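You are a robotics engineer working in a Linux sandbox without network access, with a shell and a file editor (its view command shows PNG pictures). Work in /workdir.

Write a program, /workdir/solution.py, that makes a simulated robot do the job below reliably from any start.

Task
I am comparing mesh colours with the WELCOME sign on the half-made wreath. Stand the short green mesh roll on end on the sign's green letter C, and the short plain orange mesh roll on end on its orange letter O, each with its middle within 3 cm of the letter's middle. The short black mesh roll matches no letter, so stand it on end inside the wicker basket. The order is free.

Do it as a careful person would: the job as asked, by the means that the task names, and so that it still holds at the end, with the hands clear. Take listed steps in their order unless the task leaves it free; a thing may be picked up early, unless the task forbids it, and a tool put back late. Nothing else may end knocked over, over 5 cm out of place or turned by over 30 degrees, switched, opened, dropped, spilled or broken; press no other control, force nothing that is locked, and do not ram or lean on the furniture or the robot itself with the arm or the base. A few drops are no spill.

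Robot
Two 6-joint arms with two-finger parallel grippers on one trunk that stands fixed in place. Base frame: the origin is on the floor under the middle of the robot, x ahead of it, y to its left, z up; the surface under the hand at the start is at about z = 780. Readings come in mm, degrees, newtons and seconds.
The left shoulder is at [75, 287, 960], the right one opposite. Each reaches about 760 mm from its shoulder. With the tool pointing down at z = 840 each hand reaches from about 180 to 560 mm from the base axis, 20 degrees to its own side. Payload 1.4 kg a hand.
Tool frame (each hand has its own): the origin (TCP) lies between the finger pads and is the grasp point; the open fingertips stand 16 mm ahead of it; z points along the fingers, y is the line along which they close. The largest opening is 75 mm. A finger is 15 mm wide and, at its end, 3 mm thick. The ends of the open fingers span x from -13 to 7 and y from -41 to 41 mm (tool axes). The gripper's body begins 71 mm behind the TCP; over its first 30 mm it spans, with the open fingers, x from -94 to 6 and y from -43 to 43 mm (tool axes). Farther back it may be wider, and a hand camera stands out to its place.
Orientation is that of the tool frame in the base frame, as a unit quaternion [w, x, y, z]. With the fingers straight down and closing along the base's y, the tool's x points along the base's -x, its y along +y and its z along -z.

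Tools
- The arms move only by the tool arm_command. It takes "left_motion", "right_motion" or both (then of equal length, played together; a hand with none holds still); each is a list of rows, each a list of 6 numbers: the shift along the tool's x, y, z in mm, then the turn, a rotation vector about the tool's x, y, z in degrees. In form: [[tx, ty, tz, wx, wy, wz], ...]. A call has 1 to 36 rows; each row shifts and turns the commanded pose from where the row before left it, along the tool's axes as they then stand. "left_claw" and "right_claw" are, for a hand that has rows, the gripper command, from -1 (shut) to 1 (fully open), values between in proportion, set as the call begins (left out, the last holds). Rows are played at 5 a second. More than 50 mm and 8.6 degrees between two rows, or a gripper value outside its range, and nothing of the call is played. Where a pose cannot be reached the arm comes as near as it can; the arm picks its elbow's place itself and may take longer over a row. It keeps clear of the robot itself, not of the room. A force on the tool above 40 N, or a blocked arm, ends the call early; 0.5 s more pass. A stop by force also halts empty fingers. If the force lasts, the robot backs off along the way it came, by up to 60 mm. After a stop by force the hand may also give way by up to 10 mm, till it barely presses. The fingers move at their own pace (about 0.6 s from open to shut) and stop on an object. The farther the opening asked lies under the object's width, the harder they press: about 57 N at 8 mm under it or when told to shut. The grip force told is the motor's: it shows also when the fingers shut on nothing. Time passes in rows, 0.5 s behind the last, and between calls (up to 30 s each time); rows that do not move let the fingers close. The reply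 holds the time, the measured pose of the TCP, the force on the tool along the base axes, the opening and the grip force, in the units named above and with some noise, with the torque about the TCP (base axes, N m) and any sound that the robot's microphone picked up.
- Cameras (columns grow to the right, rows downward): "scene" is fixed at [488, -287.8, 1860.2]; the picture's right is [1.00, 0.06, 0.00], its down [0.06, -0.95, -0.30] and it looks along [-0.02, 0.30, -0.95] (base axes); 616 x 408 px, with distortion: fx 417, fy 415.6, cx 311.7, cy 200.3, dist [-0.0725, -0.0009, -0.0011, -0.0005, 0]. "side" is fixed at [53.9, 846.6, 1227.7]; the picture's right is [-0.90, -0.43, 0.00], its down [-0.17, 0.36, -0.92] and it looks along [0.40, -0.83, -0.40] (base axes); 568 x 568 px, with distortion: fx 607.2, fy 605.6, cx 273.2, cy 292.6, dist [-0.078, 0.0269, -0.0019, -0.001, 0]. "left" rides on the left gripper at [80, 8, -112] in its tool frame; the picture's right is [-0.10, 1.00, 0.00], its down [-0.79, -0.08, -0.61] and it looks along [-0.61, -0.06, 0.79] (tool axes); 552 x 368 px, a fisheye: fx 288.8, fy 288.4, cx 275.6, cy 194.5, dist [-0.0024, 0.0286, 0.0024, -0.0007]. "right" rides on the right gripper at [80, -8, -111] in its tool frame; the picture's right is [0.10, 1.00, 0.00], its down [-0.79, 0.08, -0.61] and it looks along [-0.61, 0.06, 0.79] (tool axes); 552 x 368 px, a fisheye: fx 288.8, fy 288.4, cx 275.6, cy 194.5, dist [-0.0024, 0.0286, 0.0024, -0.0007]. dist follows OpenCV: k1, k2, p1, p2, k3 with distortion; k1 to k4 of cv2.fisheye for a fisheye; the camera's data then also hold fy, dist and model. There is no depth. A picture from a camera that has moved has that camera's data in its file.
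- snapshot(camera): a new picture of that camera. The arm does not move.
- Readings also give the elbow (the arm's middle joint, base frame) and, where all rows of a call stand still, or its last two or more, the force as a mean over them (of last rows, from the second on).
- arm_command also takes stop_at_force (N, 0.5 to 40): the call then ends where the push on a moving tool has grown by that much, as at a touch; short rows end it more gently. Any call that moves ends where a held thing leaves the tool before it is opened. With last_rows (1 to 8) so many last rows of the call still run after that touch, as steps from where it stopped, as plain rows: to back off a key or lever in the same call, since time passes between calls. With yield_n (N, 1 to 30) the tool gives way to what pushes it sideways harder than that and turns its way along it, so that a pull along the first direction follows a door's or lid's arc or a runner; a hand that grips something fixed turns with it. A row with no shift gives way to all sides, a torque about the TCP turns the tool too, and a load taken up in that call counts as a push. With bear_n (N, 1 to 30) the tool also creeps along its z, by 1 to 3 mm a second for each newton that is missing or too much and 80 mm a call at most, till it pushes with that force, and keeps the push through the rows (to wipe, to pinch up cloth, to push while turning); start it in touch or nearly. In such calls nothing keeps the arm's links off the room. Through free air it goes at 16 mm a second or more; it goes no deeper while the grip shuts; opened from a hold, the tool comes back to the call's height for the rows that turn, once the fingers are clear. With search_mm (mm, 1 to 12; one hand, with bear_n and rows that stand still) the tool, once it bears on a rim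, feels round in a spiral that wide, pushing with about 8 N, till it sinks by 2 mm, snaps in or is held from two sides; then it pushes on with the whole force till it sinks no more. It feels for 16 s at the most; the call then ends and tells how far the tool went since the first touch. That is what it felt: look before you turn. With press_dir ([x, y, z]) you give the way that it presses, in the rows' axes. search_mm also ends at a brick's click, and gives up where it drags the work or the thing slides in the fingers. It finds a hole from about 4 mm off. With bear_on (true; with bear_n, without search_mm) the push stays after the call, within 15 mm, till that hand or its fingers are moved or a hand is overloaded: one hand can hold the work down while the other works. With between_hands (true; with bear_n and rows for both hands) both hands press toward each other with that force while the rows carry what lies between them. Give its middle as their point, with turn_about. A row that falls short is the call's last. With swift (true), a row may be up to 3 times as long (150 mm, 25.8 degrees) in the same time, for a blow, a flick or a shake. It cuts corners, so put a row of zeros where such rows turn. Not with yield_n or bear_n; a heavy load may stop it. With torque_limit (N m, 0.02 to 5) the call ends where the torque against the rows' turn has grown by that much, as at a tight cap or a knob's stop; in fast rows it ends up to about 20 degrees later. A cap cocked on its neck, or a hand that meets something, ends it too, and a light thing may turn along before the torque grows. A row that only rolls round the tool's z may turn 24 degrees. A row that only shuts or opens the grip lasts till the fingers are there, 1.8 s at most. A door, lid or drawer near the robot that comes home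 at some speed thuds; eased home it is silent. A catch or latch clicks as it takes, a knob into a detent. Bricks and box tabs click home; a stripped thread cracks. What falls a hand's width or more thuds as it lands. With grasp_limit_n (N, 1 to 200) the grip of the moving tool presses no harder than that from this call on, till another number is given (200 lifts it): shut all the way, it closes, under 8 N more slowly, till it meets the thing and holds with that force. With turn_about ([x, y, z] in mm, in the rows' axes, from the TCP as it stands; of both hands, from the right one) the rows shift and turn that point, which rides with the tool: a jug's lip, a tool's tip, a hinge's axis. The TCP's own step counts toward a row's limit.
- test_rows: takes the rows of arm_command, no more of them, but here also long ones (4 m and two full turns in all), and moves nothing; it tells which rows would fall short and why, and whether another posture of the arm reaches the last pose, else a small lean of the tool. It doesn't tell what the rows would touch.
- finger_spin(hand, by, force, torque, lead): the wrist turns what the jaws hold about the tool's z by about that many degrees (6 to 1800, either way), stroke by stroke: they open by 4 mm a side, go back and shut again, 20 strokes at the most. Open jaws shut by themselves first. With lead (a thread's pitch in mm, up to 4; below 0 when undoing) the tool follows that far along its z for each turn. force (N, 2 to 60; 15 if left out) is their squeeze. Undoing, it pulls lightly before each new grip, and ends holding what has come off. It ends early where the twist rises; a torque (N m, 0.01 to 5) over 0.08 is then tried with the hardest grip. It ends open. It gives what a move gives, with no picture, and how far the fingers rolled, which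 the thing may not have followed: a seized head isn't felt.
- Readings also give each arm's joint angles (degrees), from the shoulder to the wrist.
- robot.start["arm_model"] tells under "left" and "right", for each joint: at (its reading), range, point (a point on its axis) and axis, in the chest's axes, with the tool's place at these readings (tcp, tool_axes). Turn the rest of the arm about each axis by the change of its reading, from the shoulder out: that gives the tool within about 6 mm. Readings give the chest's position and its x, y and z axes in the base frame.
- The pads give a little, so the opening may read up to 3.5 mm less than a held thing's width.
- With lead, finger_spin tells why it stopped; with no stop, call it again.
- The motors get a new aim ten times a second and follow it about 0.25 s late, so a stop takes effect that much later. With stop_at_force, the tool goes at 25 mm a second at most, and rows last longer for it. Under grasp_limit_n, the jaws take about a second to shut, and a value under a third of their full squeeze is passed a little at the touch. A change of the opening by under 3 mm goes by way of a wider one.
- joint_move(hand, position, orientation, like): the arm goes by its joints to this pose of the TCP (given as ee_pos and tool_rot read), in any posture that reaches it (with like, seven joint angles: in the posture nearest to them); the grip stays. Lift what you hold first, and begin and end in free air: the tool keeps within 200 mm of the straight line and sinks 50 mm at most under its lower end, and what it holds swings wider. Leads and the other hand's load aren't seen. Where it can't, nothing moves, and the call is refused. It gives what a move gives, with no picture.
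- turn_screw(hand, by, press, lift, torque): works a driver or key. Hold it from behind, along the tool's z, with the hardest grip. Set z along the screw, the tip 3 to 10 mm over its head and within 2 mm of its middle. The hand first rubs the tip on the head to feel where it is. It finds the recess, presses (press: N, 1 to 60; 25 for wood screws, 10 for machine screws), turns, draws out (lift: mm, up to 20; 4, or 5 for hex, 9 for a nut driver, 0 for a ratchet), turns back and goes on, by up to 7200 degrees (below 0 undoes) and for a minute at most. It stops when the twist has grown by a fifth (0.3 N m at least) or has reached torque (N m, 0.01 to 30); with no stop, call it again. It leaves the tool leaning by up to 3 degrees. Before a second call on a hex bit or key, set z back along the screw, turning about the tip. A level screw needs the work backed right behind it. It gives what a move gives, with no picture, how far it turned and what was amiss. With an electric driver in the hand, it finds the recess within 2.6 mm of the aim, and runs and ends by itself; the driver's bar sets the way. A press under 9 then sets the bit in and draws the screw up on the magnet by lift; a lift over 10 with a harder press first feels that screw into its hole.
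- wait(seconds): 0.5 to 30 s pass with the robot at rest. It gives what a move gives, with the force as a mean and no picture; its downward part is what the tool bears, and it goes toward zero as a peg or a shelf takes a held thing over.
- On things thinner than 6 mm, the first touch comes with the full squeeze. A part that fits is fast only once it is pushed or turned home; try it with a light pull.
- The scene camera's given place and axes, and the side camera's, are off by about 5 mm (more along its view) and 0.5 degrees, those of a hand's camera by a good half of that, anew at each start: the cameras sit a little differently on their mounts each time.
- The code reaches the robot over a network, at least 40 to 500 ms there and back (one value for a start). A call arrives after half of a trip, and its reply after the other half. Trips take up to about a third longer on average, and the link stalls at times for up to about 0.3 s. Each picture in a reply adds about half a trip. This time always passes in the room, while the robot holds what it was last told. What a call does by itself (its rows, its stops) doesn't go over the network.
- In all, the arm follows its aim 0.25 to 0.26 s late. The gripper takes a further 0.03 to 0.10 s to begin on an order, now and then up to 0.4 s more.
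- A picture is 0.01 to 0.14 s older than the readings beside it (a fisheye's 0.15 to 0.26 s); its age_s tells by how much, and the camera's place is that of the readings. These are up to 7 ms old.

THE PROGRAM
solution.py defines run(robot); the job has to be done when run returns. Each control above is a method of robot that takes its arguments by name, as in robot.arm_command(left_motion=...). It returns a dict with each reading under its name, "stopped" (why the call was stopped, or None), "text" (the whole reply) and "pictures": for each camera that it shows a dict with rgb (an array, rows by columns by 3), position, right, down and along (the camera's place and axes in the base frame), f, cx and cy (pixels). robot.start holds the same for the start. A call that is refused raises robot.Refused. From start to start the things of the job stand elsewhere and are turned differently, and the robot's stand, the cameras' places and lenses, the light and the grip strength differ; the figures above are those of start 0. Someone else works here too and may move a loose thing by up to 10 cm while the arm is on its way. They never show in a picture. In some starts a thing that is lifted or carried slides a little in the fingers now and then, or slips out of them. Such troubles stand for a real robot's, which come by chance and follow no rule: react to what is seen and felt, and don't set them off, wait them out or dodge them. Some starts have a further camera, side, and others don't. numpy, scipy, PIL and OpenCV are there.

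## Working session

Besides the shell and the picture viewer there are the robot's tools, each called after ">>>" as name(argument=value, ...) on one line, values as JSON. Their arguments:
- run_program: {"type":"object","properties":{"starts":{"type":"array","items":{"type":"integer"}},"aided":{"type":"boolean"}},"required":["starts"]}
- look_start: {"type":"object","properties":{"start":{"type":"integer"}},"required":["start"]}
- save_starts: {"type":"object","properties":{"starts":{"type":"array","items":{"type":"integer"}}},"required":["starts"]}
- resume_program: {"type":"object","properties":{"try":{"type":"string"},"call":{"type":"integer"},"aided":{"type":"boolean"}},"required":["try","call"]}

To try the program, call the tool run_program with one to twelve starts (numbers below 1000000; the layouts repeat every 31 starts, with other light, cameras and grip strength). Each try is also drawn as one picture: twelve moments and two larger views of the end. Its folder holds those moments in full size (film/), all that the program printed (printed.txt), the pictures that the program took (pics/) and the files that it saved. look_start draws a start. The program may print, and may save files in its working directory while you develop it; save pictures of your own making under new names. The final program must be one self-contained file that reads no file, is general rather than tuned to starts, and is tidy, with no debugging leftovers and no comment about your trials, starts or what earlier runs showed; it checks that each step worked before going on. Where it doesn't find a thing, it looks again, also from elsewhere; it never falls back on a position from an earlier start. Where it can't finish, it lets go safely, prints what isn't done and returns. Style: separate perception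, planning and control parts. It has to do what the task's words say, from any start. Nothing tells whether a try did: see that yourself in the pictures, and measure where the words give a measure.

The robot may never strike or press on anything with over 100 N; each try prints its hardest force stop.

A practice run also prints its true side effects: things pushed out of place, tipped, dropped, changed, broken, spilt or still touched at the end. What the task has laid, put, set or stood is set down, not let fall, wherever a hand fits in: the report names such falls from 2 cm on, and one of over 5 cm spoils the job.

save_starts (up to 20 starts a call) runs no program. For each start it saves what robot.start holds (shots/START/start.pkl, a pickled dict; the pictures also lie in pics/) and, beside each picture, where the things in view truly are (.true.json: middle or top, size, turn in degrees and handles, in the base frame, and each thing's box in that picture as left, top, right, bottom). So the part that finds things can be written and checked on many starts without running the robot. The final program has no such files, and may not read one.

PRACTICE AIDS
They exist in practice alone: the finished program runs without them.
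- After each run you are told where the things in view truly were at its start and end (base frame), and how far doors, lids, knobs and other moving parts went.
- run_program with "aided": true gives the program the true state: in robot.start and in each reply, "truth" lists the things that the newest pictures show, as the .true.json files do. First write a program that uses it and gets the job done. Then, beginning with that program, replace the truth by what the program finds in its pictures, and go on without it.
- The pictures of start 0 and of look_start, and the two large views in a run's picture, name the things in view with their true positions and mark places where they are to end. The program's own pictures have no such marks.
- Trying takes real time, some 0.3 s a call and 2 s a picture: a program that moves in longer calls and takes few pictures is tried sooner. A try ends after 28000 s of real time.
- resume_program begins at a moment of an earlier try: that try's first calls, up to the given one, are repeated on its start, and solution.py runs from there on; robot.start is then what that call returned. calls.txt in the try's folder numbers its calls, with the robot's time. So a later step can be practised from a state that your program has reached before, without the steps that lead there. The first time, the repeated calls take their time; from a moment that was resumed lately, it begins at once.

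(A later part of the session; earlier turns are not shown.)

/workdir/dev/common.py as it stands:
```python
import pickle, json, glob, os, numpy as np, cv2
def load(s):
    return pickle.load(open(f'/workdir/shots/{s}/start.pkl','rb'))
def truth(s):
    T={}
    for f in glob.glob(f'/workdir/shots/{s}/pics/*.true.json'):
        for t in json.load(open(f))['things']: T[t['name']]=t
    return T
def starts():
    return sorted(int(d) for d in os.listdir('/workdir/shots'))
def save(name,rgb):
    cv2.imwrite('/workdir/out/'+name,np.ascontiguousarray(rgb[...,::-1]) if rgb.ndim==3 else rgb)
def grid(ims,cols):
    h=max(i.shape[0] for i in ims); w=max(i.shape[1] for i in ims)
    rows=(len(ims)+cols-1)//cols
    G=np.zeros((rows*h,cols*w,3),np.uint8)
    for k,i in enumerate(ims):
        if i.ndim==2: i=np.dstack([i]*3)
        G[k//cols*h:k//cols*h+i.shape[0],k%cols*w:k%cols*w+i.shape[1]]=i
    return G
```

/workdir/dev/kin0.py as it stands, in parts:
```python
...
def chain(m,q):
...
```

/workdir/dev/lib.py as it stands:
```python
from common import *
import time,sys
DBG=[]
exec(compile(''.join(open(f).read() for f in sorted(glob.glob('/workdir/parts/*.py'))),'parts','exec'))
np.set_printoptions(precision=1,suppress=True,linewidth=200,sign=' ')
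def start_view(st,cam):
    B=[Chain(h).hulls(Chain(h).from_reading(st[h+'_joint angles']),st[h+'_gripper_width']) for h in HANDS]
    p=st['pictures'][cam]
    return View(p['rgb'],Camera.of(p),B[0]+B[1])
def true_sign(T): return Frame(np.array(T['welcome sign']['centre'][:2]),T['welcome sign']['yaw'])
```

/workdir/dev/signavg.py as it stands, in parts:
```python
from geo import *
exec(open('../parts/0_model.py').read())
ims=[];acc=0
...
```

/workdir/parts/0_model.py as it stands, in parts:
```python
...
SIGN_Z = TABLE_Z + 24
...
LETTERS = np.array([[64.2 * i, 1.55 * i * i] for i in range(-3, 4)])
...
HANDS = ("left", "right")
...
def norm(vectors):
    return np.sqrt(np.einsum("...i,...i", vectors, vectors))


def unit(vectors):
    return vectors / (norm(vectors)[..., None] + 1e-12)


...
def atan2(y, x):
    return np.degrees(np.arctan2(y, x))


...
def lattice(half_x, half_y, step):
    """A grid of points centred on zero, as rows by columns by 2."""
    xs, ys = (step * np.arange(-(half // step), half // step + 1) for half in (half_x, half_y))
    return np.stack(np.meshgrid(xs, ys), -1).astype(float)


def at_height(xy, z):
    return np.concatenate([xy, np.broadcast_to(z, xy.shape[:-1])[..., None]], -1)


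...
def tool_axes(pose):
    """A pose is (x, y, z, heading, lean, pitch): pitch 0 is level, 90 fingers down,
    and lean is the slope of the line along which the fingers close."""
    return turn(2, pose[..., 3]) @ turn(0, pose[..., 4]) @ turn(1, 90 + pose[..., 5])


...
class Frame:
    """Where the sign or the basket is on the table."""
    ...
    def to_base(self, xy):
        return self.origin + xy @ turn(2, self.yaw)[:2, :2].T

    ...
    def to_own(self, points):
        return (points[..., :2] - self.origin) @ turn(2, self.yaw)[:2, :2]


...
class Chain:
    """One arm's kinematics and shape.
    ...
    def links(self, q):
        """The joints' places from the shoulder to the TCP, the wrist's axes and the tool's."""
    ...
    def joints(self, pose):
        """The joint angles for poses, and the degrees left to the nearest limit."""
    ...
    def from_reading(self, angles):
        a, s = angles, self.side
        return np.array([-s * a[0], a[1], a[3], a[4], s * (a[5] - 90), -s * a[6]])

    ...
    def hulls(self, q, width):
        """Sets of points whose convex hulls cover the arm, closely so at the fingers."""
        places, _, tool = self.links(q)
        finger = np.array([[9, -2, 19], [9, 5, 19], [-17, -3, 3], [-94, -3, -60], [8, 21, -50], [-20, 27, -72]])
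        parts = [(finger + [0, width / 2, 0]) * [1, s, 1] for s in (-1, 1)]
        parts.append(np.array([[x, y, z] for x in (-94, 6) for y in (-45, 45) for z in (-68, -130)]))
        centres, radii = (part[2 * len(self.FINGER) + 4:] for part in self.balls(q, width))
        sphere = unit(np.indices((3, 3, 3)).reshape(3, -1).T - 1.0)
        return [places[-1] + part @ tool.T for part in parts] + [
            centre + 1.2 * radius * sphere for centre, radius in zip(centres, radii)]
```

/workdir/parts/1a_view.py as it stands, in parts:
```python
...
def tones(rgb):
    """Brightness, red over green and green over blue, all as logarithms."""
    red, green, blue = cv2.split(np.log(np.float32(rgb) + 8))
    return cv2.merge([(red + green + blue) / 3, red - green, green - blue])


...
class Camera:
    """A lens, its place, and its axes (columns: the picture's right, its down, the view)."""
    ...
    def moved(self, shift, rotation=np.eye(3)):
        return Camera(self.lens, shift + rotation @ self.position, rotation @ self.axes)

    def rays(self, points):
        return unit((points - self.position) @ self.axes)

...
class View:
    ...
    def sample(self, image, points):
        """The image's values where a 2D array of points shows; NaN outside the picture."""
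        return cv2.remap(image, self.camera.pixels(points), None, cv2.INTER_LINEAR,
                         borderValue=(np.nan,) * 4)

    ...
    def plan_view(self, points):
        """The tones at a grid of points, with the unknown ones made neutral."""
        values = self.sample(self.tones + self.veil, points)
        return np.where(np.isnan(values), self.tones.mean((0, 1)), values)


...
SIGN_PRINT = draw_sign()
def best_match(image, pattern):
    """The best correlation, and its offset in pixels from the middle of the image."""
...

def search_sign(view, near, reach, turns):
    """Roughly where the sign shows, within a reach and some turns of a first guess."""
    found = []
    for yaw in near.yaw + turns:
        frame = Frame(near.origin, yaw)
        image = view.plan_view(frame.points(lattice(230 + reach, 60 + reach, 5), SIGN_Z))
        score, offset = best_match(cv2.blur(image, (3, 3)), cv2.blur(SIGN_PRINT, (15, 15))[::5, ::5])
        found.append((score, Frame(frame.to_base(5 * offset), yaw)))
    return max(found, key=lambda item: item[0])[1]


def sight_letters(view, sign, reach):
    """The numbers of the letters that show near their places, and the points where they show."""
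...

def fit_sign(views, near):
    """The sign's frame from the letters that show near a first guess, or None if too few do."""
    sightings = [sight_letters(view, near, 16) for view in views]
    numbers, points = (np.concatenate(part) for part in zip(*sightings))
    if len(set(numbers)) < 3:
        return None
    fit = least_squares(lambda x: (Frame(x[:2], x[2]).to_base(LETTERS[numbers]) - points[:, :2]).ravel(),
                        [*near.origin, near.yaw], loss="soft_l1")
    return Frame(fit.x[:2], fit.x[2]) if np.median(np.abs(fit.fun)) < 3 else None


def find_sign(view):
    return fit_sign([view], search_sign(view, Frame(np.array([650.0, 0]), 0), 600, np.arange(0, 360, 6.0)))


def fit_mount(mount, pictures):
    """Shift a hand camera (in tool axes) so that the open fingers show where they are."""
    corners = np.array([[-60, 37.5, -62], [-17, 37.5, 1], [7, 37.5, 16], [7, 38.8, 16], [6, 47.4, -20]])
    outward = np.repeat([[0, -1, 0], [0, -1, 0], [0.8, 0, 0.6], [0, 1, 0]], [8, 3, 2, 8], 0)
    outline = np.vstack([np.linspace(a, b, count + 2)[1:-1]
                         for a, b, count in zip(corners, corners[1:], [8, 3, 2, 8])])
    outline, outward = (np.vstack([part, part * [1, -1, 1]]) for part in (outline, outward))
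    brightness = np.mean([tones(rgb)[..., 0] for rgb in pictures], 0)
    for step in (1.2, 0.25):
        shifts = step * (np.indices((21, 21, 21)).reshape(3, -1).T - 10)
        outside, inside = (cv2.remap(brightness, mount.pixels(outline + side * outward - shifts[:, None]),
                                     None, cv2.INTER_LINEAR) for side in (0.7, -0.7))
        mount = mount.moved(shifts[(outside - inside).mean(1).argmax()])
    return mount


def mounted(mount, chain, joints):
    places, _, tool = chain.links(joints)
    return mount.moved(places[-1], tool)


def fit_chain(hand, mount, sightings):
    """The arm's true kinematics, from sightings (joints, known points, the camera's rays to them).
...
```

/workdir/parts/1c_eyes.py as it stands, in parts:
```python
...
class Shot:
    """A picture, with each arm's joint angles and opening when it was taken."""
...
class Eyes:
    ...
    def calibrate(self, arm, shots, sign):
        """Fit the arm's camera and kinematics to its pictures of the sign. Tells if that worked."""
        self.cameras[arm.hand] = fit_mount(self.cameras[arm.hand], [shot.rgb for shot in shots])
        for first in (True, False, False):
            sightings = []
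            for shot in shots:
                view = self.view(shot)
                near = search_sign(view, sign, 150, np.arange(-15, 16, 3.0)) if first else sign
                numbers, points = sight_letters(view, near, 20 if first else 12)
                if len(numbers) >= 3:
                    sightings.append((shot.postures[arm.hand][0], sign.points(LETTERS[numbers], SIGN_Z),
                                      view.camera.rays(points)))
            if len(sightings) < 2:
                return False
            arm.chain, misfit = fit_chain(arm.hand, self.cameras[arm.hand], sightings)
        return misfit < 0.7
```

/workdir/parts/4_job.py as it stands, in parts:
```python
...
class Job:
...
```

>>> run_program(starts=[4,7], aided=true)

```text
start 4: the program ran to its end; ended at 321 s after 218 calls; force stops 0; side effects: narrow roll tipped; narrow roll is still touched; picture: runs/008_start4/film.png
truly, at the start (base frame, mm): narrow black mesh roll middle [441.0, 186.0, 850.0], turned 52.0 degrees; basket top [422.0, 364.0, 789.0], turned 7.0 degrees; narrow green mesh roll middle [413.0, 1.0, 850.0], turned 27.0 degrees; welcome sign middle [763.0, 72.0, 801.0], turned -84.0 degrees; narrow orange mesh roll middle [323.0, -183.0, 850.0], turned -93.0 degrees; sign face top [774.0, -49.0, 803.0], turned -85.0 degrees; curl basket middle [422.0, 364.0, 826.0], turned 7.0 degrees; narrow white mesh roll middle [324.0, -300.0, 850.0], turned -90.0 degrees
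truly, at the end (base frame, mm): narrow black mesh roll middle [424.0, 362.0, 859.0], turned 81.0 degrees; narrow green mesh roll middle [418.0, 16.0, 850.0], turned 19.0 degrees; welcome sign middle [763.0, 72.0, 801.0], turned -84.0 degrees; narrow orange mesh roll middle [453.0, -169.0, 808.0], turned 134.0 degrees; sign face top [774.0, -49.0, 803.0], turned -85.0 degrees; narrow white mesh roll middle [324.0, -300.0, 850.0], turned -90.0 degrees; curl basket middle [422.0, 364.0, 826.0], turned 7.0 degrees; tied mesh curl middle [808.0, 155.0, 814.0], its own corners [[821.0, 144.0, 810.0], [820.0, 185.0, 813.0], [804.0, 180.0, 812.0], [793.0, 127.0, 810.0]], 100% lying open; tied mesh curl middle [818.0, 190.0, 840.0], its own corners [[812.0, 147.0, 825.0], [837.0, 228.0, 834.0], [831.0, 228.0, 832.0], [795.0, 154.0, 826.0]], 56% lying open; tied mesh curl middle [800.0, 244.0, 832.0], its own corners [[797.0, 271.0, 834.0], [831.0, 261.0, 832.0], [822.0, 235.0, 828.0], [771.0, 215.0, 819.0]], 100% lying open; tied mesh curl middle [815.0, 220.0, 871.0], its own corners [[781.0, 208.0, 878.0], [821.0, 259.0, 853.0], [839.0, 246.0, 862.0], [803.0, 195.0, 887.0]], 32% lying open
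left to do ['green', 'orange']
cpu 41 s, 68 pictures

start 7: the program ran to its end; ended at 218 s after 158 calls; force stops 0; side effects: none; picture: runs/008_start7/film.png
truly, at the start (base frame, mm): narrow black mesh roll middle [458.0, 41.0, 850.0], turned -169.0 degrees; basket top [376.0, 377.0, 788.0], turned -66.0 degrees; narrow green mesh roll middle [359.0, -10.0, 850.0], turned -47.0 degrees; welcome sign middle [763.0, 22.0, 801.0], turned -84.0 degrees; narrow orange mesh roll middle [354.0, -225.0, 850.0], turned 91.0 degrees; sign face top [774.0, -99.0, 803.0], turned -85.0 degrees; curl basket middle [376.0, 377.0, 825.0], turned -66.0 degrees; narrow white mesh roll middle [385.0, -407.0, 850.0], turned -90.0 degrees
truly, at the end (base frame, mm): narrow black mesh roll middle [388.0, 383.0, 858.0], turned -152.0 degrees; basket top [376.0, 377.0, 788.0], turned -66.0 degrees; narrow green mesh roll middle [760.0, 28.0, 873.0], turned -35.0 degrees; welcome sign middle [763.0, 22.0, 801.0], turned -84.0 degrees; narrow orange mesh roll middle [773.0, -54.0, 873.0], turned 61.0 degrees; sign face top [774.0, -99.0, 803.0], turned -85.0 degrees; narrow white mesh roll middle [385.0, -407.0, 850.0], turned -90.0 degrees; curl basket middle [376.0, 377.0, 825.0], turned -66.0 degrees
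left to do []
cpu 12 s, 58 pictures
```

```bash
cd /workdir && cat runs/008_*/out.txt
```

```text
calibrated False 0.0 [ 60. 300. 960.] [  77.7    7.2 -108. ]
calibrated True [ 0.   0.  -0.  -0.5 -0.  -0.3] [  53.8 -303.3  963.6] [  78.7   -6.8 -108.9]
black left 2.7 [436.2 187.5 890.  -18.    0.   65. ] [417.1 363.  898.   12.    0.   65. ] [-324.4 -311.9]
grip [2.4 7.4 1.3]
grip [ 2.6 -3.4  0. ]
touch [ 3.2  1.2  1.9  0.2 -0.  -0.9]
grip [ 2.6 -2.9 -0.2]
placed [ 2. -2.  1.]
orange left 6.3 [ 320.5 -178.7  890.   -60.     0.    10. ] [758.3   1.6 915.3 -24.    0.1   6. ] [75.2 -1.5]
TROUBLE the left hand did not get to its place
orange left 6.6 [ 344.1 -136.   890.   -54.     0.    10. ] [758.3   1.6 915.3 -24.    0.1   6. ] [75.2 -1.5]
TROUBLE the left hand did not get to its place
lying {'name': 'narrow orange mesh roll', 'centre': [453.0, -169.0, 808.0], 'size': [55.0, 55.0, 140.0], 'yaw': 134.0, 'tilt': 90, 'foot_top_z': [769.0, 846.0]}
lying {'name': 'narrow orange mesh roll', 'centre': [453.0, -169.0, 808.0], 'size': [55.0, 55.0, 140.0], 'yaw': 134.0, 'tilt': 90, 'foot_top_z': [769.0, 846.0]}
green left 1.8 [410.3   8.3 890.  -42.    0.   15. ] [758.   83.1 914.   -6.    0.   15. ] [-11.   0.]
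TROUBLE the left hand did not get to its place
lying {'name': 'narrow orange mesh roll', 'centre': [453.0, -169.0, 808.0], 'size': [55.0, 55.0, 140.0], 'yaw': 134.0, 'tilt': 90, 'foot_top_z': [769.0, 846.0]}
lying {'name': 'narrow orange mesh roll', 'centre': [453.0, -169.0, 808.0], 'size': [55.0, 55.0, 140.0], 'yaw': 134.0, 'tilt': 90, 'foot_top_z': [769.0, 846.0]}
green left 1.8 [412.3   9.3 890.  -42.    0.   15. ] [758.   83.1 914.   -6.    0.   15. ] [-11.   0.]
TROUBLE the left hand did not get to its place
lying {'name': 'narrow orange mesh roll', 'centre': [453.0, -169.0, 808.0], 'size': [55.0, 55.0, 140.0], 'yaw': 134.0, 'tilt': 90, 'foot_top_z': [769.0, 846.0]}
lying {'name': 'narrow orange mesh roll', 'centre': [453.0, -169.0, 808.0], 'size': [55.0, 55.0, 140.0], 'yaw': 134.0, 'tilt': 90, 'foot_top_z': [769.0, 846.0]}
green left 1.7 [413.   13.9 890.  -36.    0.   15. ] [758.   83.1 914.   -6.    0.   15. ] [-11.   0.]
TROUBLE the left hand did not get to its place
lying {'name': 'narrow orange mesh roll', 'centre': [453.0, -169.0, 808.0], 'size': [55.0, 55.0, 140.0], 'yaw': 134.0, 'tilt': 90, 'foot_top_z': [769.0, 846.0]}
lying {'name': 'narrow orange mesh roll', 'centre': [453.0, -169.0, 808.0], 'size': [55.0, 55.0, 140.0], 'yaw': 134.0, 'tilt': 90, 'foot_top_z': [769.0, 846.0]}
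green left 1.7 [414.   14.9 890.  -36.    0.   15. ] [758.   83.1 914.   -6.    0.   15. ] [-11.   0.]
TROUBLE the left hand did not get to its place
lying {'name': 'narrow orange mesh roll', 'centre': [453.0, -169.0, 808.0], 'size': [55.0, 55.0, 140.0], 'yaw': 134.0, 'tilt': 90, 'foot_top_z': [769.0, 846.0]}
lying {'name': 'narrow orange mesh roll', 'centre': [453.0, -169.0, 808.0], 'size': [55.0, 55.0, 140.0], 'yaw': 134.0, 'tilt': 90, 'foot_top_z': [769.0, 846.0]}
green left 1.7 [414.   16.9 890.  -36.    0.   15. ] [758.   83.1 914.   -6.    0.   15. ] [-11.   0.]
TROUBLE the left hand did not get to its place
left to do ['green', 'orange']
calibrated False 0.0 [ 60. 300. 960.] [  81.     6.7 -108.6]
calibrated True [-0.3 -0.   0.   0.7  1.8  0.4] [  57.6 -308.4  960.2] [  75.1   -6.1 -102.7]
orange right 4.2 [ 350.7 -228.7  890.    48.     0.    15. ] [761.6 -56.2 914.7  18.    0.1  13. ] [75.2 -1.5]
grip [-0.2  0.5  0.4]
grip [ 3.4 -2.4  0.5]
touch [ 1.   0.6  3.  -0.3  0.2 -1.2]
grip [ 4.4 -1.8  0.7]
placed [ 3.1 -0.6 -2. ]
black left 3.4 [453.   41.5 890.   -6.    0.   65. ] [371.1 376.  898.   12.    0.   65. ] [-391.6 -351.5]
grip [ 1.3 -6.5  0.9]
grip [-2.5  3.3  0.7]
touch [ 8.9  3.4 -1.2 -0.2  0.2 -2.6]
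grip [-0.4  3.6 -0.2]
placed [12.  6.  0.]
green left 4.1 [355.7  -6.3 890.  -48.    0.   15. ] [752.4  36.6 914.7 -36.    0.5  13.1] [-11.  -3.]
grip [-1.8 -9.7 -0.4]
grip [-1.5 -8.2 -3.7]
touch [ 2.2 -0.3 -1.2 -0.1  0.7 -1.9]
grip [-2.5 -6.8 -4. ]
placed [ 0.  -4.3 -2. ]
left to do []
```

```bash
cd /workdir/dev && cat >> lib.py <<'E'
class Replay:
    """The logged run, with Eyes as they were."""
    def __init__(self,run):
        self.L=pickle.load(open(f'/workdir/runs/{run}/log.pkl','rb'));self.run=run
        class R: start=self.L[0]
        self.job=Job(R);self.eyes=self.job.eyes
    def idx(self,tag=''): return [i for i,r in enumerate(self.L) if r['call']=='snapshot' and tag in r.get('tag','')]
    def restore(self,i):
        r=self.L[i]
        for h,(o,s) in r['chains'].items(): self.job.arms[h].chain=Chain(h,o,s)
        for k,(p,a) in r['cams'].items(): self.eyes.cameras[k]=Camera(self.eyes.cameras[k].lens,p,a)
        self.job.link.readings.update(r)
    def shot(self,i):
        r=self.L[i];(n,p),=r['pictures'].items()
        return Shot(n,p['rgb'],{h:(Chain(h).from_reading(r[h+'_joint angles']),r[h+'_gripper_width']) for h in HANDS})
    def view(self,i): return self.eyes.view(self.shot(i))
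    def sign(self,i=0):
        g=true_sign(self.L[i]['true']);g.yaw-=0.4;g.origin=g.to_base(np.array([.5,1]));return g
E
python3 - <<'E'
from lib import *
ims=[]
for run in ['008_start4','008_start7']:
    R=Replay(run)
    for i in R.idx('calibrate'):
        v=R.view(i);DBG.clear();near=search_sign(v,R.sign(),150,np.arange(-15,16,3.));sight_letters(v,near,20)
        print(run,i,R.shot(i).name,near.origin-R.sign().origin,near.yaw-R.sign().yaw,np.array(DBG)*100)
        if run=='008_start4': ims.append(R.shot(i).rgb[::-1,::-1])
save('a.png',grid(ims[:6],3))
E
```

```text
008_start4 9 left [84.4 -9.2] 3.0 [ 73.9  80.4  80.   46.1  35.9  29.4  36.8]
008_start4 12 left [ 50.6 -59.2] 0.0 [  nan  30.9  83.3  50.7  26.1  25.8  31.2]
008_start4 15 left [ 32. -25.] 12.0 [ 44.9  78.6  78.2  64.6  53.2  54.2  35.2]
008_start4 18 left [ -7.3 -35.1] 15.0 [ 39.   55.3  63.   56.7  50.6  66.9  30.9]
008_start4 23 right [-8.9 -4. ] 0.0 [ 52.1  79.3  76.1  59.2  58.1  89.4  72.8]
008_start4 26 right [-2.2 -5.1] 0.0 [ 51.8  78.9  81.8  70.4  73.2  91.5   nan]
008_start4 29 right [-9.5  0.4] 0.0 [ 63.7  80.1  85.1  67.6  67.2  88.2  70.4]
008_start4 32 right [-11.6  -7.8] 0.0 [ 53.6  70.3  76.1  56.7  57.9  87.   67.5]
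008_start7 9 left [-60.1  13.5] -3.0 [ 53.3  54.5  63.8  45.7  41.4  36.3  22. ]
008_start7 12 left [-25.7  39.9] -3.0 [  nan   nan  68.8  49.5  33.7  27.7  35.8]
008_start7 15 left [-10.8  16.5] -6.0 [ 69.6  83.1  85.9  69.   65.8  65.9  44.3]
008_start7 18 left [-1.7 19.6] -12.0 [ 60.2  74.2  68.8  54.5  53.3  58.8  37.4]
008_start7 23 right [-27.4 -25.1] 3.0 [ 36.5  49.3  58.7  47.8  57.5  79.9  68. ]
008_start7 26 right [ 5.9 -5.7] 0.0 [ 51.3  79.1  79.8  73.1  79.   94.9   nan]
008_start7 29 right [15.5 -2.7] 0.0 [ 73.2  92.9  89.1  73.8  70.6  92.2  82.4]
008_start7 32 right [ 56.9  10.3] 0.0 [ 65.2  80.6  78.8  58.1  56.4  88.5  65.6]
```

View /workdir/out/a.png

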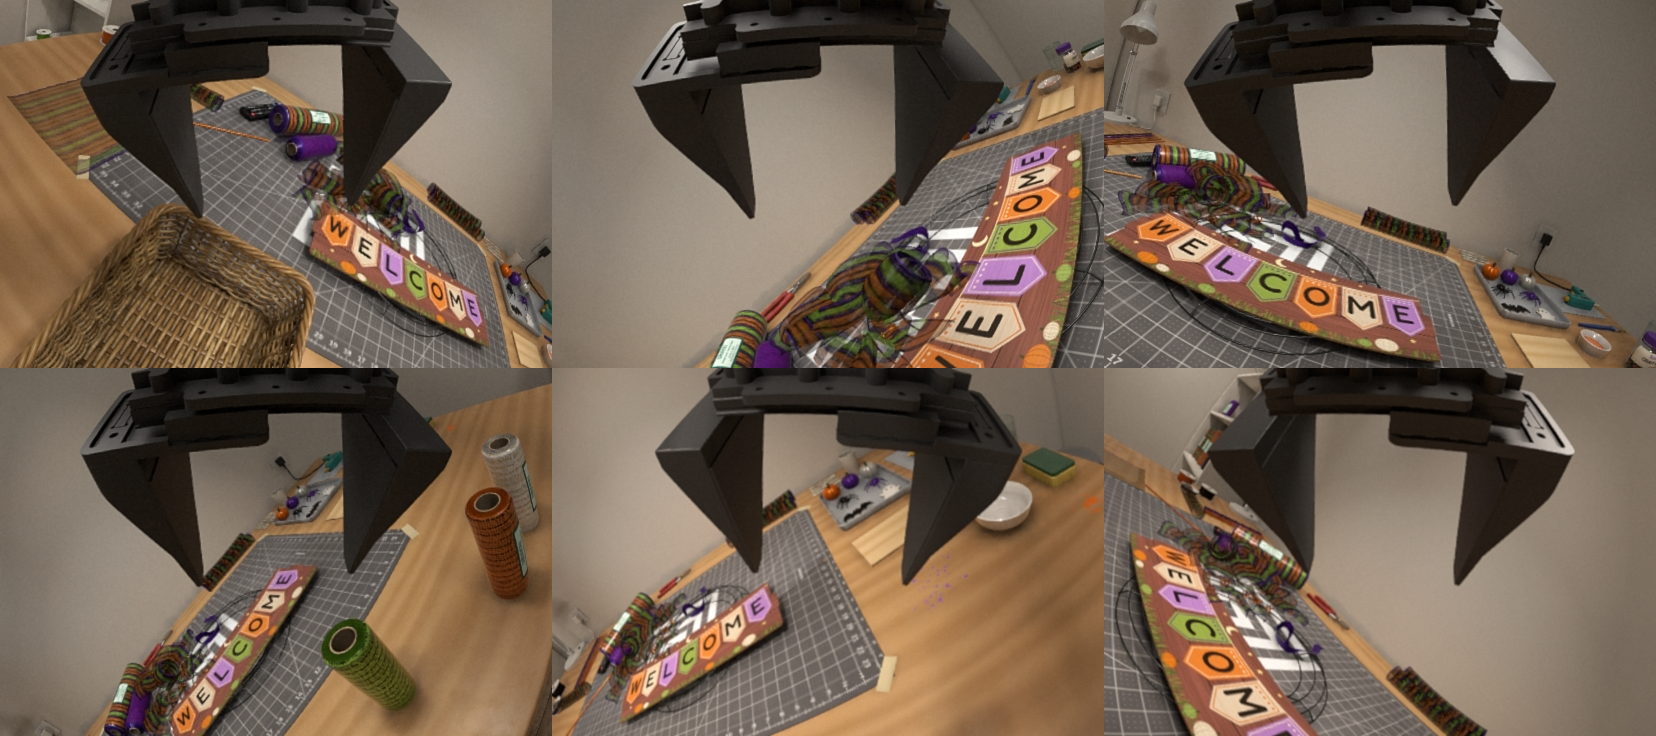

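```bash
cd /workdir && python3 - <<'E'
s=open('parts/1a_view.py').read()
a=s.index('def search_sign');b=s.index('def fit_sign')
s=s[:a]+'''def search_sign(view):
    """Roughly where the sign shows, anywhere on the table."""
    found = []
    for yaw in range(-180, 180, 6):
        frame = Frame(np.array([650.0, 0]), yaw)
        image = view.plan_view(frame.points(lattice(830, 660, 5), SIGN_Z))
        score, offset = best_match(cv2.blur(image, (3, 3)), cv2.blur(SIGN_PRINT, (15, 15))[::5, ::5])
        found.append((score, Frame(frame.to_base(5 * offset), yaw)))
    return max(found, key=lambda item: item[0])[1]


def turn_to_sign(view, sign):
    """The view's camera, turned by up to some degrees so that the sign shows about where it is."""
    camera = view.camera
    turns = Rotation.from_rotvec(1.25 * cube(8), degrees=True).as_matrix()
    offsets = sign.points(lattice(230, 60, 10).reshape(-1, 2), SIGN_Z) - camera.position
    seen = view.sample(cv2.GaussianBlur(view.tones, (0, 0), 2.5), camera.position + offsets @ turns)
    seen = np.where(np.isnan(seen), view.tones.mean((0, 1)), seen)
    seen = unit((seen - seen.mean(1, keepdims=True)).reshape(len(turns), -1))
    scores = seen @ cv2.blur(SIGN_PRINT, (15, 15))[::10, ::10].ravel()
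    return replace(camera, axes=turns[scores.argmax()] @ camera.axes)


def sight_letters(view, sign, reach):
    """The numbers of the letters that show near their places, and the points where they show."""
    numbers, points = [], []
    for number, middle in enumerate(LETTERS):
        pattern = cv2.getRectSubPix(cv2.blur(SIGN_PRINT[..., 0], (5, 5)), (53, 59), middle + [230, 60])
        image = view.plan_view(sign.points(middle + lattice(26 + reach, 29 + reach, 1), SIGN_Z))
        score, offset = best_match(cv2.blur(image[..., 0], (5, 5)), pattern)
        hidden = np.isnan(view.sample(view.veil, sign.points(middle + offset + lattice(20, 20, 10), SIGN_Z)))
        DBG.append(score if not hidden.any() else np.nan)
        if score > 0.7 and np.abs(offset).max() < reach - 1 and not hidden.any():
            numbers.append(number)
            points.append(sign.points(middle + offset, SIGN_Z))
    return np.array(numbers, int), np.reshape(points, (-1, 3))


'''+s[b:]
s=s.replace("search_sign(view, Frame(np.array([650.0, 0]), 0), 600, np.arange(0, 360, 6.0))","search_sign(view)")
s=s.replace("step * (np.indices((21, 21, 21)).reshape(3, -1).T - 10)","step * cube(10)")
open('parts/1a_view.py','w').write(s)
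s=open('parts/0_model.py').read()
s=s.replace('''def at_height(''','''def cube(half):
    """All whole-numbered points in space with coordinates from -half to half."""
    return np.indices((2 * half + 1,) * 3).reshape(3, -1).T - float(half)


def at_height(''').replace("        sphere = unit(np.indices((3, 3, 3)).reshape(3, -1).T - 1.0)\n","").replace("radius * sphere","radius * unit(cube(1))")
open('parts/0_model.py','w').write(s)
s=open('parts/1c_eyes.py').read()
s=s.replace('''                near = search_sign(view, sign, 150, np.arange(-15, 16, 3.0)) if first else sign
                numbers, points = sight_letters(view, near, 20 if first else 12)
''','''                if first:
                    view.camera = turn_to_sign(view, sign)
                numbers, points = sight_letters(view, sign, 20)
''').replace("        return misfit < 0.7","        print('misfit', misfit, [len(s[1]) for s in sightings])\n        return misfit < 0.7")
open('parts/1c_eyes.py','w').write(s)
E
cd dev; python3 - <<'E'
from lib import *
for run in ['008_start4','008_start7']:
    R=Replay(run)
    for h in HANDS:
        DBG.clear();t=time.time();arm=R.job.arms[h];shots=[R.shot(i) for i in R.idx('calibrate') if R.shot(i).name==h]
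        print(run,h,R.eyes.calibrate(arm,shots,R.sign()),arm.chain.offsets,arm.chain.base-arm.as_read.base,R.eyes.cameras[h].position,time.time()-t)
        print(np.int32(np.nan_to_num(DBG)*100).reshape(3,-1)[[0,2]])
        for s in shots:
            n,p=sight_letters(R.eyes.view(s),R.sign(),20);print((R.sign().to_own(p)-LETTERS[n]).T.ravel())
        for i in R.idx('grip'):
            r=R.L[i]
            if R.shot(i).name==h:
                pose=arm.chain.pose(R.shot(i).postures[h][0]);print('   ',r['colour'],(np.array(r['true'][f"narrow {r['colour']} mesh roll"]['centre'])-pose[:3])@tool_axes(pose))
E
```

```text
misfit 0.24400315016442342 [7, 6, 7, 7]
008_start4 left True [-0.1  0.2  0.   5.   1.6  3.3] [13.6 -4.1  3. ] [  77.7    7.2 -108. ] 3.7519478797912598
[[ 93  94  98  97  95  96  94   0  94  98  97  96  95  88  94  93  97  97  95  96  93  94  95  98  96  97  96  93]
 [ 92  92  98  97  97  96  91   0  93  98  97  97  97  91  93  92  97  97  96  97  94  93  90  97  97  97  97  90]]
[-1.8 -1.4 -2.7 -3.  -2.6 -3.  -2.4 -4.6 -4.7 -3.9 -4.6 -4.5 -4.8 -3.9]
[ 0.7  0.3  0.7  1.8  2.2  3.5  1.5  1.9  1.1  1.   0.5  1.1]
[-0.   0.3 -0.6 -0.3  1.2  2.1  3.9 -0.9 -0.3  1.2  1.4  2.5  3.   5. ]
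[-1.  -1.  -2.4 -2.6 -2.  -2.1 -1.  -6.4 -5.9 -4.4 -4.9 -4.4 -4.4 -3.4]
    black [  3.8   0.   40.8]
    black [ 2.8 -5.1 39.8]
    black [ 2.5 -4.5 39.6]
misfit 0.23084137917718847 [7, 6, 7, 7]
008_start4 right True [ 0.   0.1 -0.1 -0.5 -0.1 -0.3] [-6.5 -3.1  4.2] [  78.7   -6.8 -108.9] 3.146394729614258
[[ 90  92  96  96  96  97  93  92  85  96  96  96  96   0  92  86  96  96  95  94  87  92  85  95  93  95  93  85]
 [ 90  89  96  96  96  96  91  93  90  96  96  96  97   0  94  92  97  97  96  97  92  91  85  95  94  96  95  88]]
[ 2.3  3.1  2.   1.9  2.6  2.5  2.9 -4.9 -4.9 -4.4 -5.4 -5.7 -6.  -5.4]
[-2.1 -0.9 -1.9 -1.6 -0.6 -0.2  0.9  1.   1.8  1.6  2.1  2.2]
[-2.5 -1.4 -1.7 -1.2 -0.3 -0.3  0.4  3.   2.4  2.6  1.4  1.2  0.5  0.9]
[ 3.4  3.6  2.2  1.8  1.8  1.3  1.5 -5.6 -5.2 -4.5 -5.6 -5.8 -6.3 -5.7]
misfit 0.19738623286452162 [7, 5, 7, 7]
008_start7 left True [ 0.2 -0.1 -0.1 -2.6 -0.9 -3.3] [-13.2   4.4   6.8] [  81.     6.7 -108.6] 3.309562921524048
[[ 91  90  98  96  95  92  86   0   0  97  96  96  95  86  92  86  97  95  94  92  85  92  83  95  93  94  91  82]
 [ 92  90  98  96  95  92  87   0   0  98  97  97  96  89  94  91  98  97  97  97  92  94  87  96  95  95  94  86]]
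[-1.2 -1.3 -2.9 -3.6 -4.  -5.  -4.8 -4.  -4.3 -3.2 -4.3 -4.3 -4.7 -4. ]
[ 1.5  1.3  1.7  1.2  1.7  3.   1.7  1.1  0.2  0.3]
[ 0.2  0.8  0.   0.2  1.   1.   1.8  2.   1.7  2.4  1.4  1.4  0.8  1.5]
[-0.8 -0.9 -2.3 -2.9 -3.2 -4.1 -4.2 -2.7 -3.5 -3.3 -5.6 -6.6 -8.1 -8.6]
    black [ 15.8   2.1  50.1]
    black [ 15.9   1.4  48.7]
    black [ 18.7   1.8  47.8]
    green [ 52.1   3.9  23.9]
    green [53.  -0.1 22.6]
    green [ 52.3   1.1  22.1]
misfit 0.2596693557404765 [7, 6, 7, 7]
008_start7 right True [-0.5  0.1 -0.   0.8  2.3  0.3] [-0.6 -8.3  3. ] [  75.1   -6.1 -102.7] 3.5502426624298096
[[ 84  84  94  94  95  95  89  88  86  96  96  96  96   0  94  93  97  97  95  96  93  91  82  94  92  93  91  82]
 [ 84  86  94  94  95  96  90  88  90  96  96  96  97   0  94  93  97  97  96  96  92  90  82  94  92  93  93  84]]
[ 2.9  3.3  2.   1.8  2.3  2.1  2.8 -8.  -6.6 -5.7 -5.6 -4.9 -4.2 -2.6]
[-2.3 -1.2 -2.  -1.5 -0.2  0.4  0.5  0.8  1.5  1.9  2.6  3.3]
[-3.8 -2.3 -2.2 -1.3 -0.   0.2  1.1  1.7  1.4  1.6  0.9  0.9  0.4  1.1]
[ 1.5  2.3  1.4  1.4  2.   1.9  2.4 -4.  -3.5 -3.3 -4.2 -4.5 -4.6 -3.9]
    orange [ 39.9   1.3  15.5]
    orange [42.2 -0.2 14.5]
    orange [ 43.2   0.5  14.6]
```

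```bash
cd /workdir/dev; cat > joint.py <<'E'
from lib import *
def held(run,h):
    L=pickle.load(open(f'../runs/{run}/log.pkl','rb'))
    l=[r for r in L if r.get('tag')=='cal' and r['hand']==h];n=f"narrow {l[0]['colour']} mesh roll"
    l=[r for r in l if any(t['name']==n for t in r['truth']) and r[h+'_joint angles'][3]>42]
    return np.array([Chain(h).from_reading(r[h+'_joint angles']) for r in l]),np.array([r['true'][n]['centre'] for r in l])
D=[]
for s in (4,7):
    R=Replay(f'008_start{s}')
    for h in HANDS:
        arm=R.job.arms[h];shots=[R.shot(i) for i in R.idx('calibrate') if R.shot(i).name==h];R.eyes.calibrate(arm,shots,R.sign());S=[]
        for sh in shots:
            v=R.eyes.view(sh);n,p=sight_letters(v,R.sign(),20);S.append((sh.postures[h][0],n,v.camera.rays(p)))
        D.append((s,h,R.sign(),R.eyes.cameras[h].position,R.eyes.cameras[h].axes,S,held(f'006_start{s}',h)))
pickle.dump(D,open('/tmp/joint.pkl','wb'))
E
python3 joint.py; cat > joint2.py <<'E'
from lib import *
D=pickle.load(open('/tmp/joint.pkl','rb'))
def run(name,geo,mrot,mpos,useheld):
  usual=np.array([0.6,0.5,0.5,3,3,3,15,15,8,50,50,50]+[mrot]*3+[mpos]*3)
  def res(y,show=False):
    o=[y[:21]/geo];G=at_height(LETTERS,SIGN_Z)+y[:21].reshape(7,3)
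    if show: print(name,'\n',G.T)
    for (s,h,sg,mp,ma,S,(q,X)),x in zip(D,y[21:].reshape(4,-1)):
        ch=Chain(h,x[:6],x[6:9]);m=Camera(None,mp+x[15:18],ma).moved(0,Rotation.from_rotvec(x[12:15],degrees=True).as_matrix())
        e=np.degrees(np.vstack([mounted(m,ch,qq).rays(sg.points(G[n,:2],G[n,2]))-r for qq,n,r in S]))
        P,_,R=ch.links(q);e2=P[-1]+R@x[9:12]-X
        if show: print(s,h,round(np.median(norm(e)),2),e2.std(0),x[:6],x[6:9],x[12:15],x[15:])
        o+=[e.ravel()/.15,e2.ravel()*useheld,x/usual]
    return np.concatenate(o)
  r=least_squares(res,np.zeros(21+4*18));res(r.x,True)
run('fixed geo+held',.01,.01,.01,1);run('geo+held',5,.01,.01,1);run('geo+mount+held',5,1,5,1);run('geo',5,.01,.01,.001)
E
python3 joint2.py
```

```text
misfit 0.24400315016442342 [7, 6, 7, 7]
misfit 0.23084137917718847 [7, 6, 7, 7]
misfit 0.19738623286452162 [7, 5, 7, 7]
misfit 0.2596693557404765 [7, 6, 7, 7]
fixed geo+held 
 [[-192.6 -128.4  -64.2   -0.    64.2  128.4  192.6]
 [  13.9    6.2    1.6    0.     1.6    6.2   13.9]
 [ 804.   804.   804.   804.   804.   804.   804. ]]
4 left 0.31 [ 1.1  1.2  1.5] [-0.3  0.3  0.8  4.3  1.7  3.2] [17.8 -4.3  5.1] [ 0. -0.  0.] [-0. -0. -0.]
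4 right 0.23 [ 0.9  1.   0.9] [-0.   0.2  0.5 -0.9 -0.1 -0.2] [-3.8  0.2  6.9] [-0. -0. -0.] [-0.  0. -0.]
7 left 0.22 [ 1.   1.   1.2] [ 0.2  0.   1.  -3.9 -0.8 -3.3] [-14.7   4.1  11.3] [ 0. -0.  0.] [-0. -0. -0.]
7 right 0.31 [ 0.9  1.   1. ] [-0.8 -0.   1.   0.4  2.3  0.4] [ 4.1 -1.5  6. ] [-0. -0. -0.] [-0.  0. -0.]
geo+held 
 [[-193.  -127.9  -64.5   -0.3   64.7  128.9  194. ]
 [  16.1    8.6    4.3    2.1    3.7    8.    15.6]
 [ 799.   799.3  799.8  799.7  799.8  799.8  799.5]]
4 left 0.19 [ 0.8  1.2  1.5] [-0.3  0.4  0.4  4.6  1.7  3.2] [17.6 -4.1  1. ] [ 0. -0.  0.] [-0.  0. -0.]
4 right 0.2 [ 0.8  1.1  0.8] [-0.1  0.3 -0.  -0.4 -0.2 -0.2] [-3.6  0.7  2.9] [-0. -0. -0.] [-0.  0. -0.]
7 left 0.18 [ 0.7  1.   1. ] [ 0.2  0.1  0.6 -3.5 -0.8 -3.3] [-14.9   4.2   7.3] [ 0. -0. -0.] [ 0.  0. -0.]
7 right 0.28 [ 0.8  1.1  0.9] [-0.8  0.1  0.4  0.9  2.2  0.4] [ 4.3 -1.   1.5] [-0. -0. -0.] [-0.  0. -0.]
geo+mount+held 
 [[-194.3 -129.3  -65.7   -1.    64.2  128.7  193.9]
 [   9.7    2.    -2.4   -4.9   -3.4    0.8    8.7]
 [ 804.4  804.5  804.8  804.9  805.1  805.3  805.6]]
4 left 0.07 [ 0.6  1.1  1.2] [-0.5  0.1  0.1  4.7  2.   3.1] [18.1 -3.9 -3.4] [ 0.4  0.4  0.2] [  2.4   3.6 -13.3]
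4 right 0.06 [ 0.5  1.   0.9] [ 0.1  0.   0.1 -0.5 -0.1 -0.2] [-3.1  0.4  0.9] [-0.  -0.2  0. ] [ 2.3 -0.7 -9.4]
7 left 0.08 [ 0.6  0.9  0.9] [-0.  -0.2  0.4 -3.8 -0.6 -2.9] [-14.6   4.5   4.1] [ 0.3  0.4 -0.4] [  2.7   3.1 -12.4]
7 right 0.09 [ 0.5  1.   0.9] [-0.7 -0.2  0.4  1.1  2.1  0.4] [ 5.2 -1.  -0.8] [-0.3 -0.3  0.1] [ 1.4 -0.9 -8.3]
geo 
 [[-194.6 -129.3  -65.5   -0.8   64.6  129.4  194.9]
 [  13.6    6.1    2.     0.1    2.     6.8   15.4]
 [ 801.1  801.2  801.4  801.2  801.   800.8  800.4]]
4 left 0.07 [ 10.4  15.1   8.8] [-0.   1.4  0.2  4.1  1.6  3.3] [11.5 -4.1 12.9] [-0. -0. -0.] [ 0.  0. -0.]
4 right 0.07 [ 10.1  14.    8.5] [ 0.   1.2  0.  -1.4 -0.  -0.3] [-10.   -5.   13.5] [-0. -0.  0.] [ 0. -0. -0.]
7 left 0.1 [ 10.1  15.5   8.9] [ 0.5  1.  -0.1 -3.3 -0.9 -3.3] [-18.8   1.4  15.1] [-0.  0. -0.] [ 0.  0. -0.]
7 right 0.08 [ 10.5  14.6   8.5] [-0.8  1.2  0.1 -0.1  2.4  0.3] [-5.1 -6.1 12. ] [-0. -0. -0.] [-0.  0. -0.]
```

```bash
cd /workdir/dev; python3 - <<'E'
from lib import *
out={h:[] for h in HANDS}
for s in starts():
    class R: start=load(s)
    e=Job(R).eyes
    for h in HANDS:
        m=e.cameras[h];out[h].append((fit_mount(m,[R.start['pictures'][h]['rgb']]).position-m.position)@m.axes)
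        if s in (4,7): print(s,h,out[h][-1],m.position)
for h in HANDS: print(np.median(out[h],0),np.std(out[h],0),np.sort(np.array(out[h])[:,2]))
E
```

```text
4 left [-0.   0.1  3.8] [  80.1    7.5 -111.1]
4 right [ 0.3 -0.9  3.5] [  80.1   -7.3 -112. ]
7 left [-1.  -2.1  2. ] [  80.2    7.6 -111.2]
7 right [ 1.6 -1.3 10.6] [  80.1   -8.2 -111.9]
[-0.5 -0.3  0.4] [ 1.5  2.   3.2] [-7.2 -4.6 -3.9 -3.5 -2.9 -2.2 -2.1 -1.8 -1.7 -1.3 -1.3 -0.9 -0.2  0.   0.1  0.2  0.2  0.4  0.4  0.4  0.5  0.7  0.7  1.9  2.   2.   2.   2.2  2.7  2.7  2.8  3.3  3.5  3.8  3.9  4.1  5.1  6.1 10.3]
[ 0.6 -1.2 -0. ] [ 1.4  2.7  3.5] [-6.1 -5.5 -5.4 -3.9 -3.6 -3.  -1.9 -1.8 -1.8 -1.4 -1.2 -1.1 -0.8 -0.8 -0.5 -0.1 -0.1 -0.1 -0.  -0.   0.4  0.4  0.5  0.6  0.7  1.3  1.4  1.5  1.8  2.9  3.   3.5  4.   4.3  4.4  4.6  5.2  9.6 10.6]
```

```bash
cd /workdir/dev; cat > joint3.py <<'E'
from lib import *
D=pickle.load(open('/tmp/joint.pkl','rb'))
names=['sx','sy','sz','scale','tilt','f','k','mx','my','mz','d2','d3','d4','rx']
def run(free):
  usual=np.array([0.6,0.5,0.5,3,3,3,15,15,8,50,50,50]+[.3]*3+[1.]*3)
  pri=np.array([100 if n in free.split() else .001 for n in names])
  def res(y,show=False):
    g=dict(zip(names,y));o=[y[:len(names)]/pri];G=at_height(LETTERS*(1+g['scale']/100),SIGN_Z+g['tilt']*LETTERS[:,0]/200)+y[:3];E=[]
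    for (s,h,sg,mp,ma,S,(q,X)),x in zip(D,y[len(names):].reshape(4,-1)):
        ch=Chain(h,x[:6],x[6:9]);m=Camera(None,mp+x[15:18]+[g['mx'],g['my']*ch.side,g['mz']],ma).moved(0,Rotation.from_rotvec(x[12:15]+[0,g['rx'],0],degrees=True).as_matrix())
        def fix(r):
            t=np.arccos(r[:,2]);t=t*(1+g['f']/100+g['k']/100*t*t);return np.column_stack([unit(r[:,:2])*np.sin(t)[:,None],np.cos(t)])
        def dr(q):
            q=q.copy();q[...,1:4]+=np.array([g['d2'],g['d3'],g['d4']])*np.sin(np.radians(np.cumsum(q[...,1:4],-1)));return q
        e=np.degrees(np.vstack([mounted(m,ch,dr(qq)).rays(sg.points(G[n,:2],G[n,2]))-fix(r) for qq,n,r in S]))
        P,_,R=ch.links(dr(q));e2=P[-1]+R@x[9:12]-X;E.append(np.median(norm(e))*100)
        o+=[e.ravel()/.15,e2.ravel(),x/usual]
    if show: print(round((np.concatenate(o)**2).sum()),np.array(E),{k:round(float(v),2) for k,v in g.items() if k in free.split()})
    return np.concatenate(o)
  r=least_squares(res,np.zeros(len(names)+4*18));res(r.x,True)
b='sx sy sz scale tilt '
for f in ['','f k','mx my mz','d2 d3 d4','rx','d2 d3 d4 mx my mz','d2 d3 d4 f k']: run(b+f)
E
python3 joint3.py
```

```text
542 [ 13.8   9.   14.   11.4] {'sx': -0.11, 'sy': -0.87, 'sz': -2.53, 'scale': 0.24, 'tilt': 0.12}
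463 [ 13.4  10.9   9.9  13.1] {'sx': -0.29, 'sy': -2.82, 'sz': 0.17, 'scale': 0.69, 'tilt': 0.16, 'f': 1.94, 'k': -1.0}
374 [  8.3   4.5  10.1   8.4] {'sx': -0.54, 'sy': -6.49, 'sz': 2.34, 'scale': 0.77, 'tilt': 0.09, 'mx': 2.17, 'my': 1.8, 'mz': -13.44}
478 [ 14.9   8.3  10.5  10.8] {'sx': 0.04, 'sy': 0.63, 'sz': -3.58, 'scale': 0.23, 'tilt': 0.12, 'd2': 0.28, 'd3': 0.43, 'd4': 0.42}
538 [ 14.7   9.7  14.   11.1] {'sx': -0.1, 'sy': -0.8, 'sz': -2.58, 'scale': 0.23, 'tilt': 0.12, 'rx': -0.35}
362 [ 8.   5.2  9.6  8.3] {'sx': -0.52, 'sy': -6.06, 'sz': 1.86, 'scale': 0.66, 'tilt': 0.08, 'mx': 1.77, 'my': 1.76, 'mz': -12.64, 'd2': 0.13, 'd3': 0.41, 'd4': -0.04}
436 [ 13.4   9.2   8.5  12.6] {'sx': -0.16, 'sy': -1.5, 'sz': -1.05, 'scale': 0.55, 'tilt': 0.15, 'f': 1.6, 'k': -0.95, 'd2': 0.2, 'd3': 0.4, 'd4': 0.23}
```

```bash
cd /workdir/dev; cat > joint4.py <<'E'
from lib import *
D=pickle.load(open('/tmp/joint.pkl','rb'))
def dr(q):
    q=q.copy();q[...,1:4]+=np.array([.23,.6,.2])*np.sin(np.radians(np.cumsum(q[...,1:4],-1)));return q
REF=[]
for s,h,sg,mp,ma,S,(q,X) in D:
    def res(x):
        P,_,R=Chain(h,x[:6],x[6:9]).links(dr(q));return np.r_[(P[-1]+R@x[9:12]-X).ravel(),x/[.6,.3,.6,3,3,3,15,15,8,50,50,50],(x[5]-{(4,'left'):3.2,(4,'right'):-.2,(7,'left'):-3.2,(7,'right'):.4}[s,h])*10]
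    REF.append(least_squares(res,np.zeros(12)).x)
for z,sc in [(804,1),(803,1),(802,1),(801,1),(802,1.004),(803,1.004),(803,1.01)]:
    print(z,sc,end=' ')
    for (s,h,sg,mp,ma,S,_),x in zip(D,REF):
        ch,m=fit_chain(h,Camera(None,mp,ma),[(q,sg.points(LETTERS[n]*sc,z),r) for q,n,r in S])
        d=sg.origin-ch.base[:2];pose=np.r_[ch.base[:2]+unit(d)*740,912,atan2(d[1],d[0]),0,10];q=ch.joints(pose)[0]
        print((Chain(h,x[:6],x[6:9]).pose(dr(q))-pose)[[0,1,2,4,5]],round(m,2),end=' ')
    print()
E
python3 joint4.py
```

```text
804 1 [ 3.9 -4.2 -5.  -0.  -0.5] 0.24 [ 3.4  3.8 -4.6  0.   0.2] 0.23 [-1.2 -1.3 -3.6  0.1 -0.7] 0.2 [ 5.8  4.5 -5.7  0.   0.6] 0.26 
803 1 [ 4.  -4.3 -4.  -0.  -0.5] 0.24 [ 3.5  3.8 -3.7  0.   0.2] 0.23 [-1.1 -1.3 -2.7  0.1 -0.7] 0.19 [ 5.9  4.5 -4.7  0.   0.5] 0.25 
802 1 [ 4.  -4.3 -3.  -0.  -0.5] 0.23 [ 3.5  3.8 -2.7  0.   0.1] 0.23 [-1.1 -1.4 -1.7  0.1 -0.7] 0.19 [ 5.9  4.5 -3.8  0.   0.5] 0.25 
801 1 [ 4.1 -4.3 -2.1 -0.  -0.6] 0.23 [ 3.5  3.8 -1.8  0.   0.1] 0.22 [-1.  -1.4 -0.8  0.1 -0.7] 0.19 [ 5.9  4.6 -2.8  0.   0.5] 0.24 
802 1.004 [ 4.6 -4.6 -3.4 -0.  -0.5] 0.23 [ 4.1  4.3 -3.   0.   0.2] 0.21 [-0.4 -1.6 -2.   0.1 -0.7] 0.2 [ 6.5  4.9 -4.   0.   0.6] 0.22 
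803 1.004 [ 4.6 -4.6 -4.3 -0.  -0.5] 0.24 [ 4.1  4.2 -3.9  0.   0.2] 0.21 [-0.5 -1.6 -3.   0.1 -0.7] 0.2 [ 6.5  4.9 -5.   0.   0.6] 0.22 
803 1.01 [ 5.5 -5.  -4.8 -0.1 -0.4] 0.24 [ 5.   5.  -4.4  0.   0.3] 0.21 [ 0.5 -2.  -3.4  0.1 -0.6] 0.21 [ 7.4  5.5 -5.4  0.   0.7] 0.21 
```

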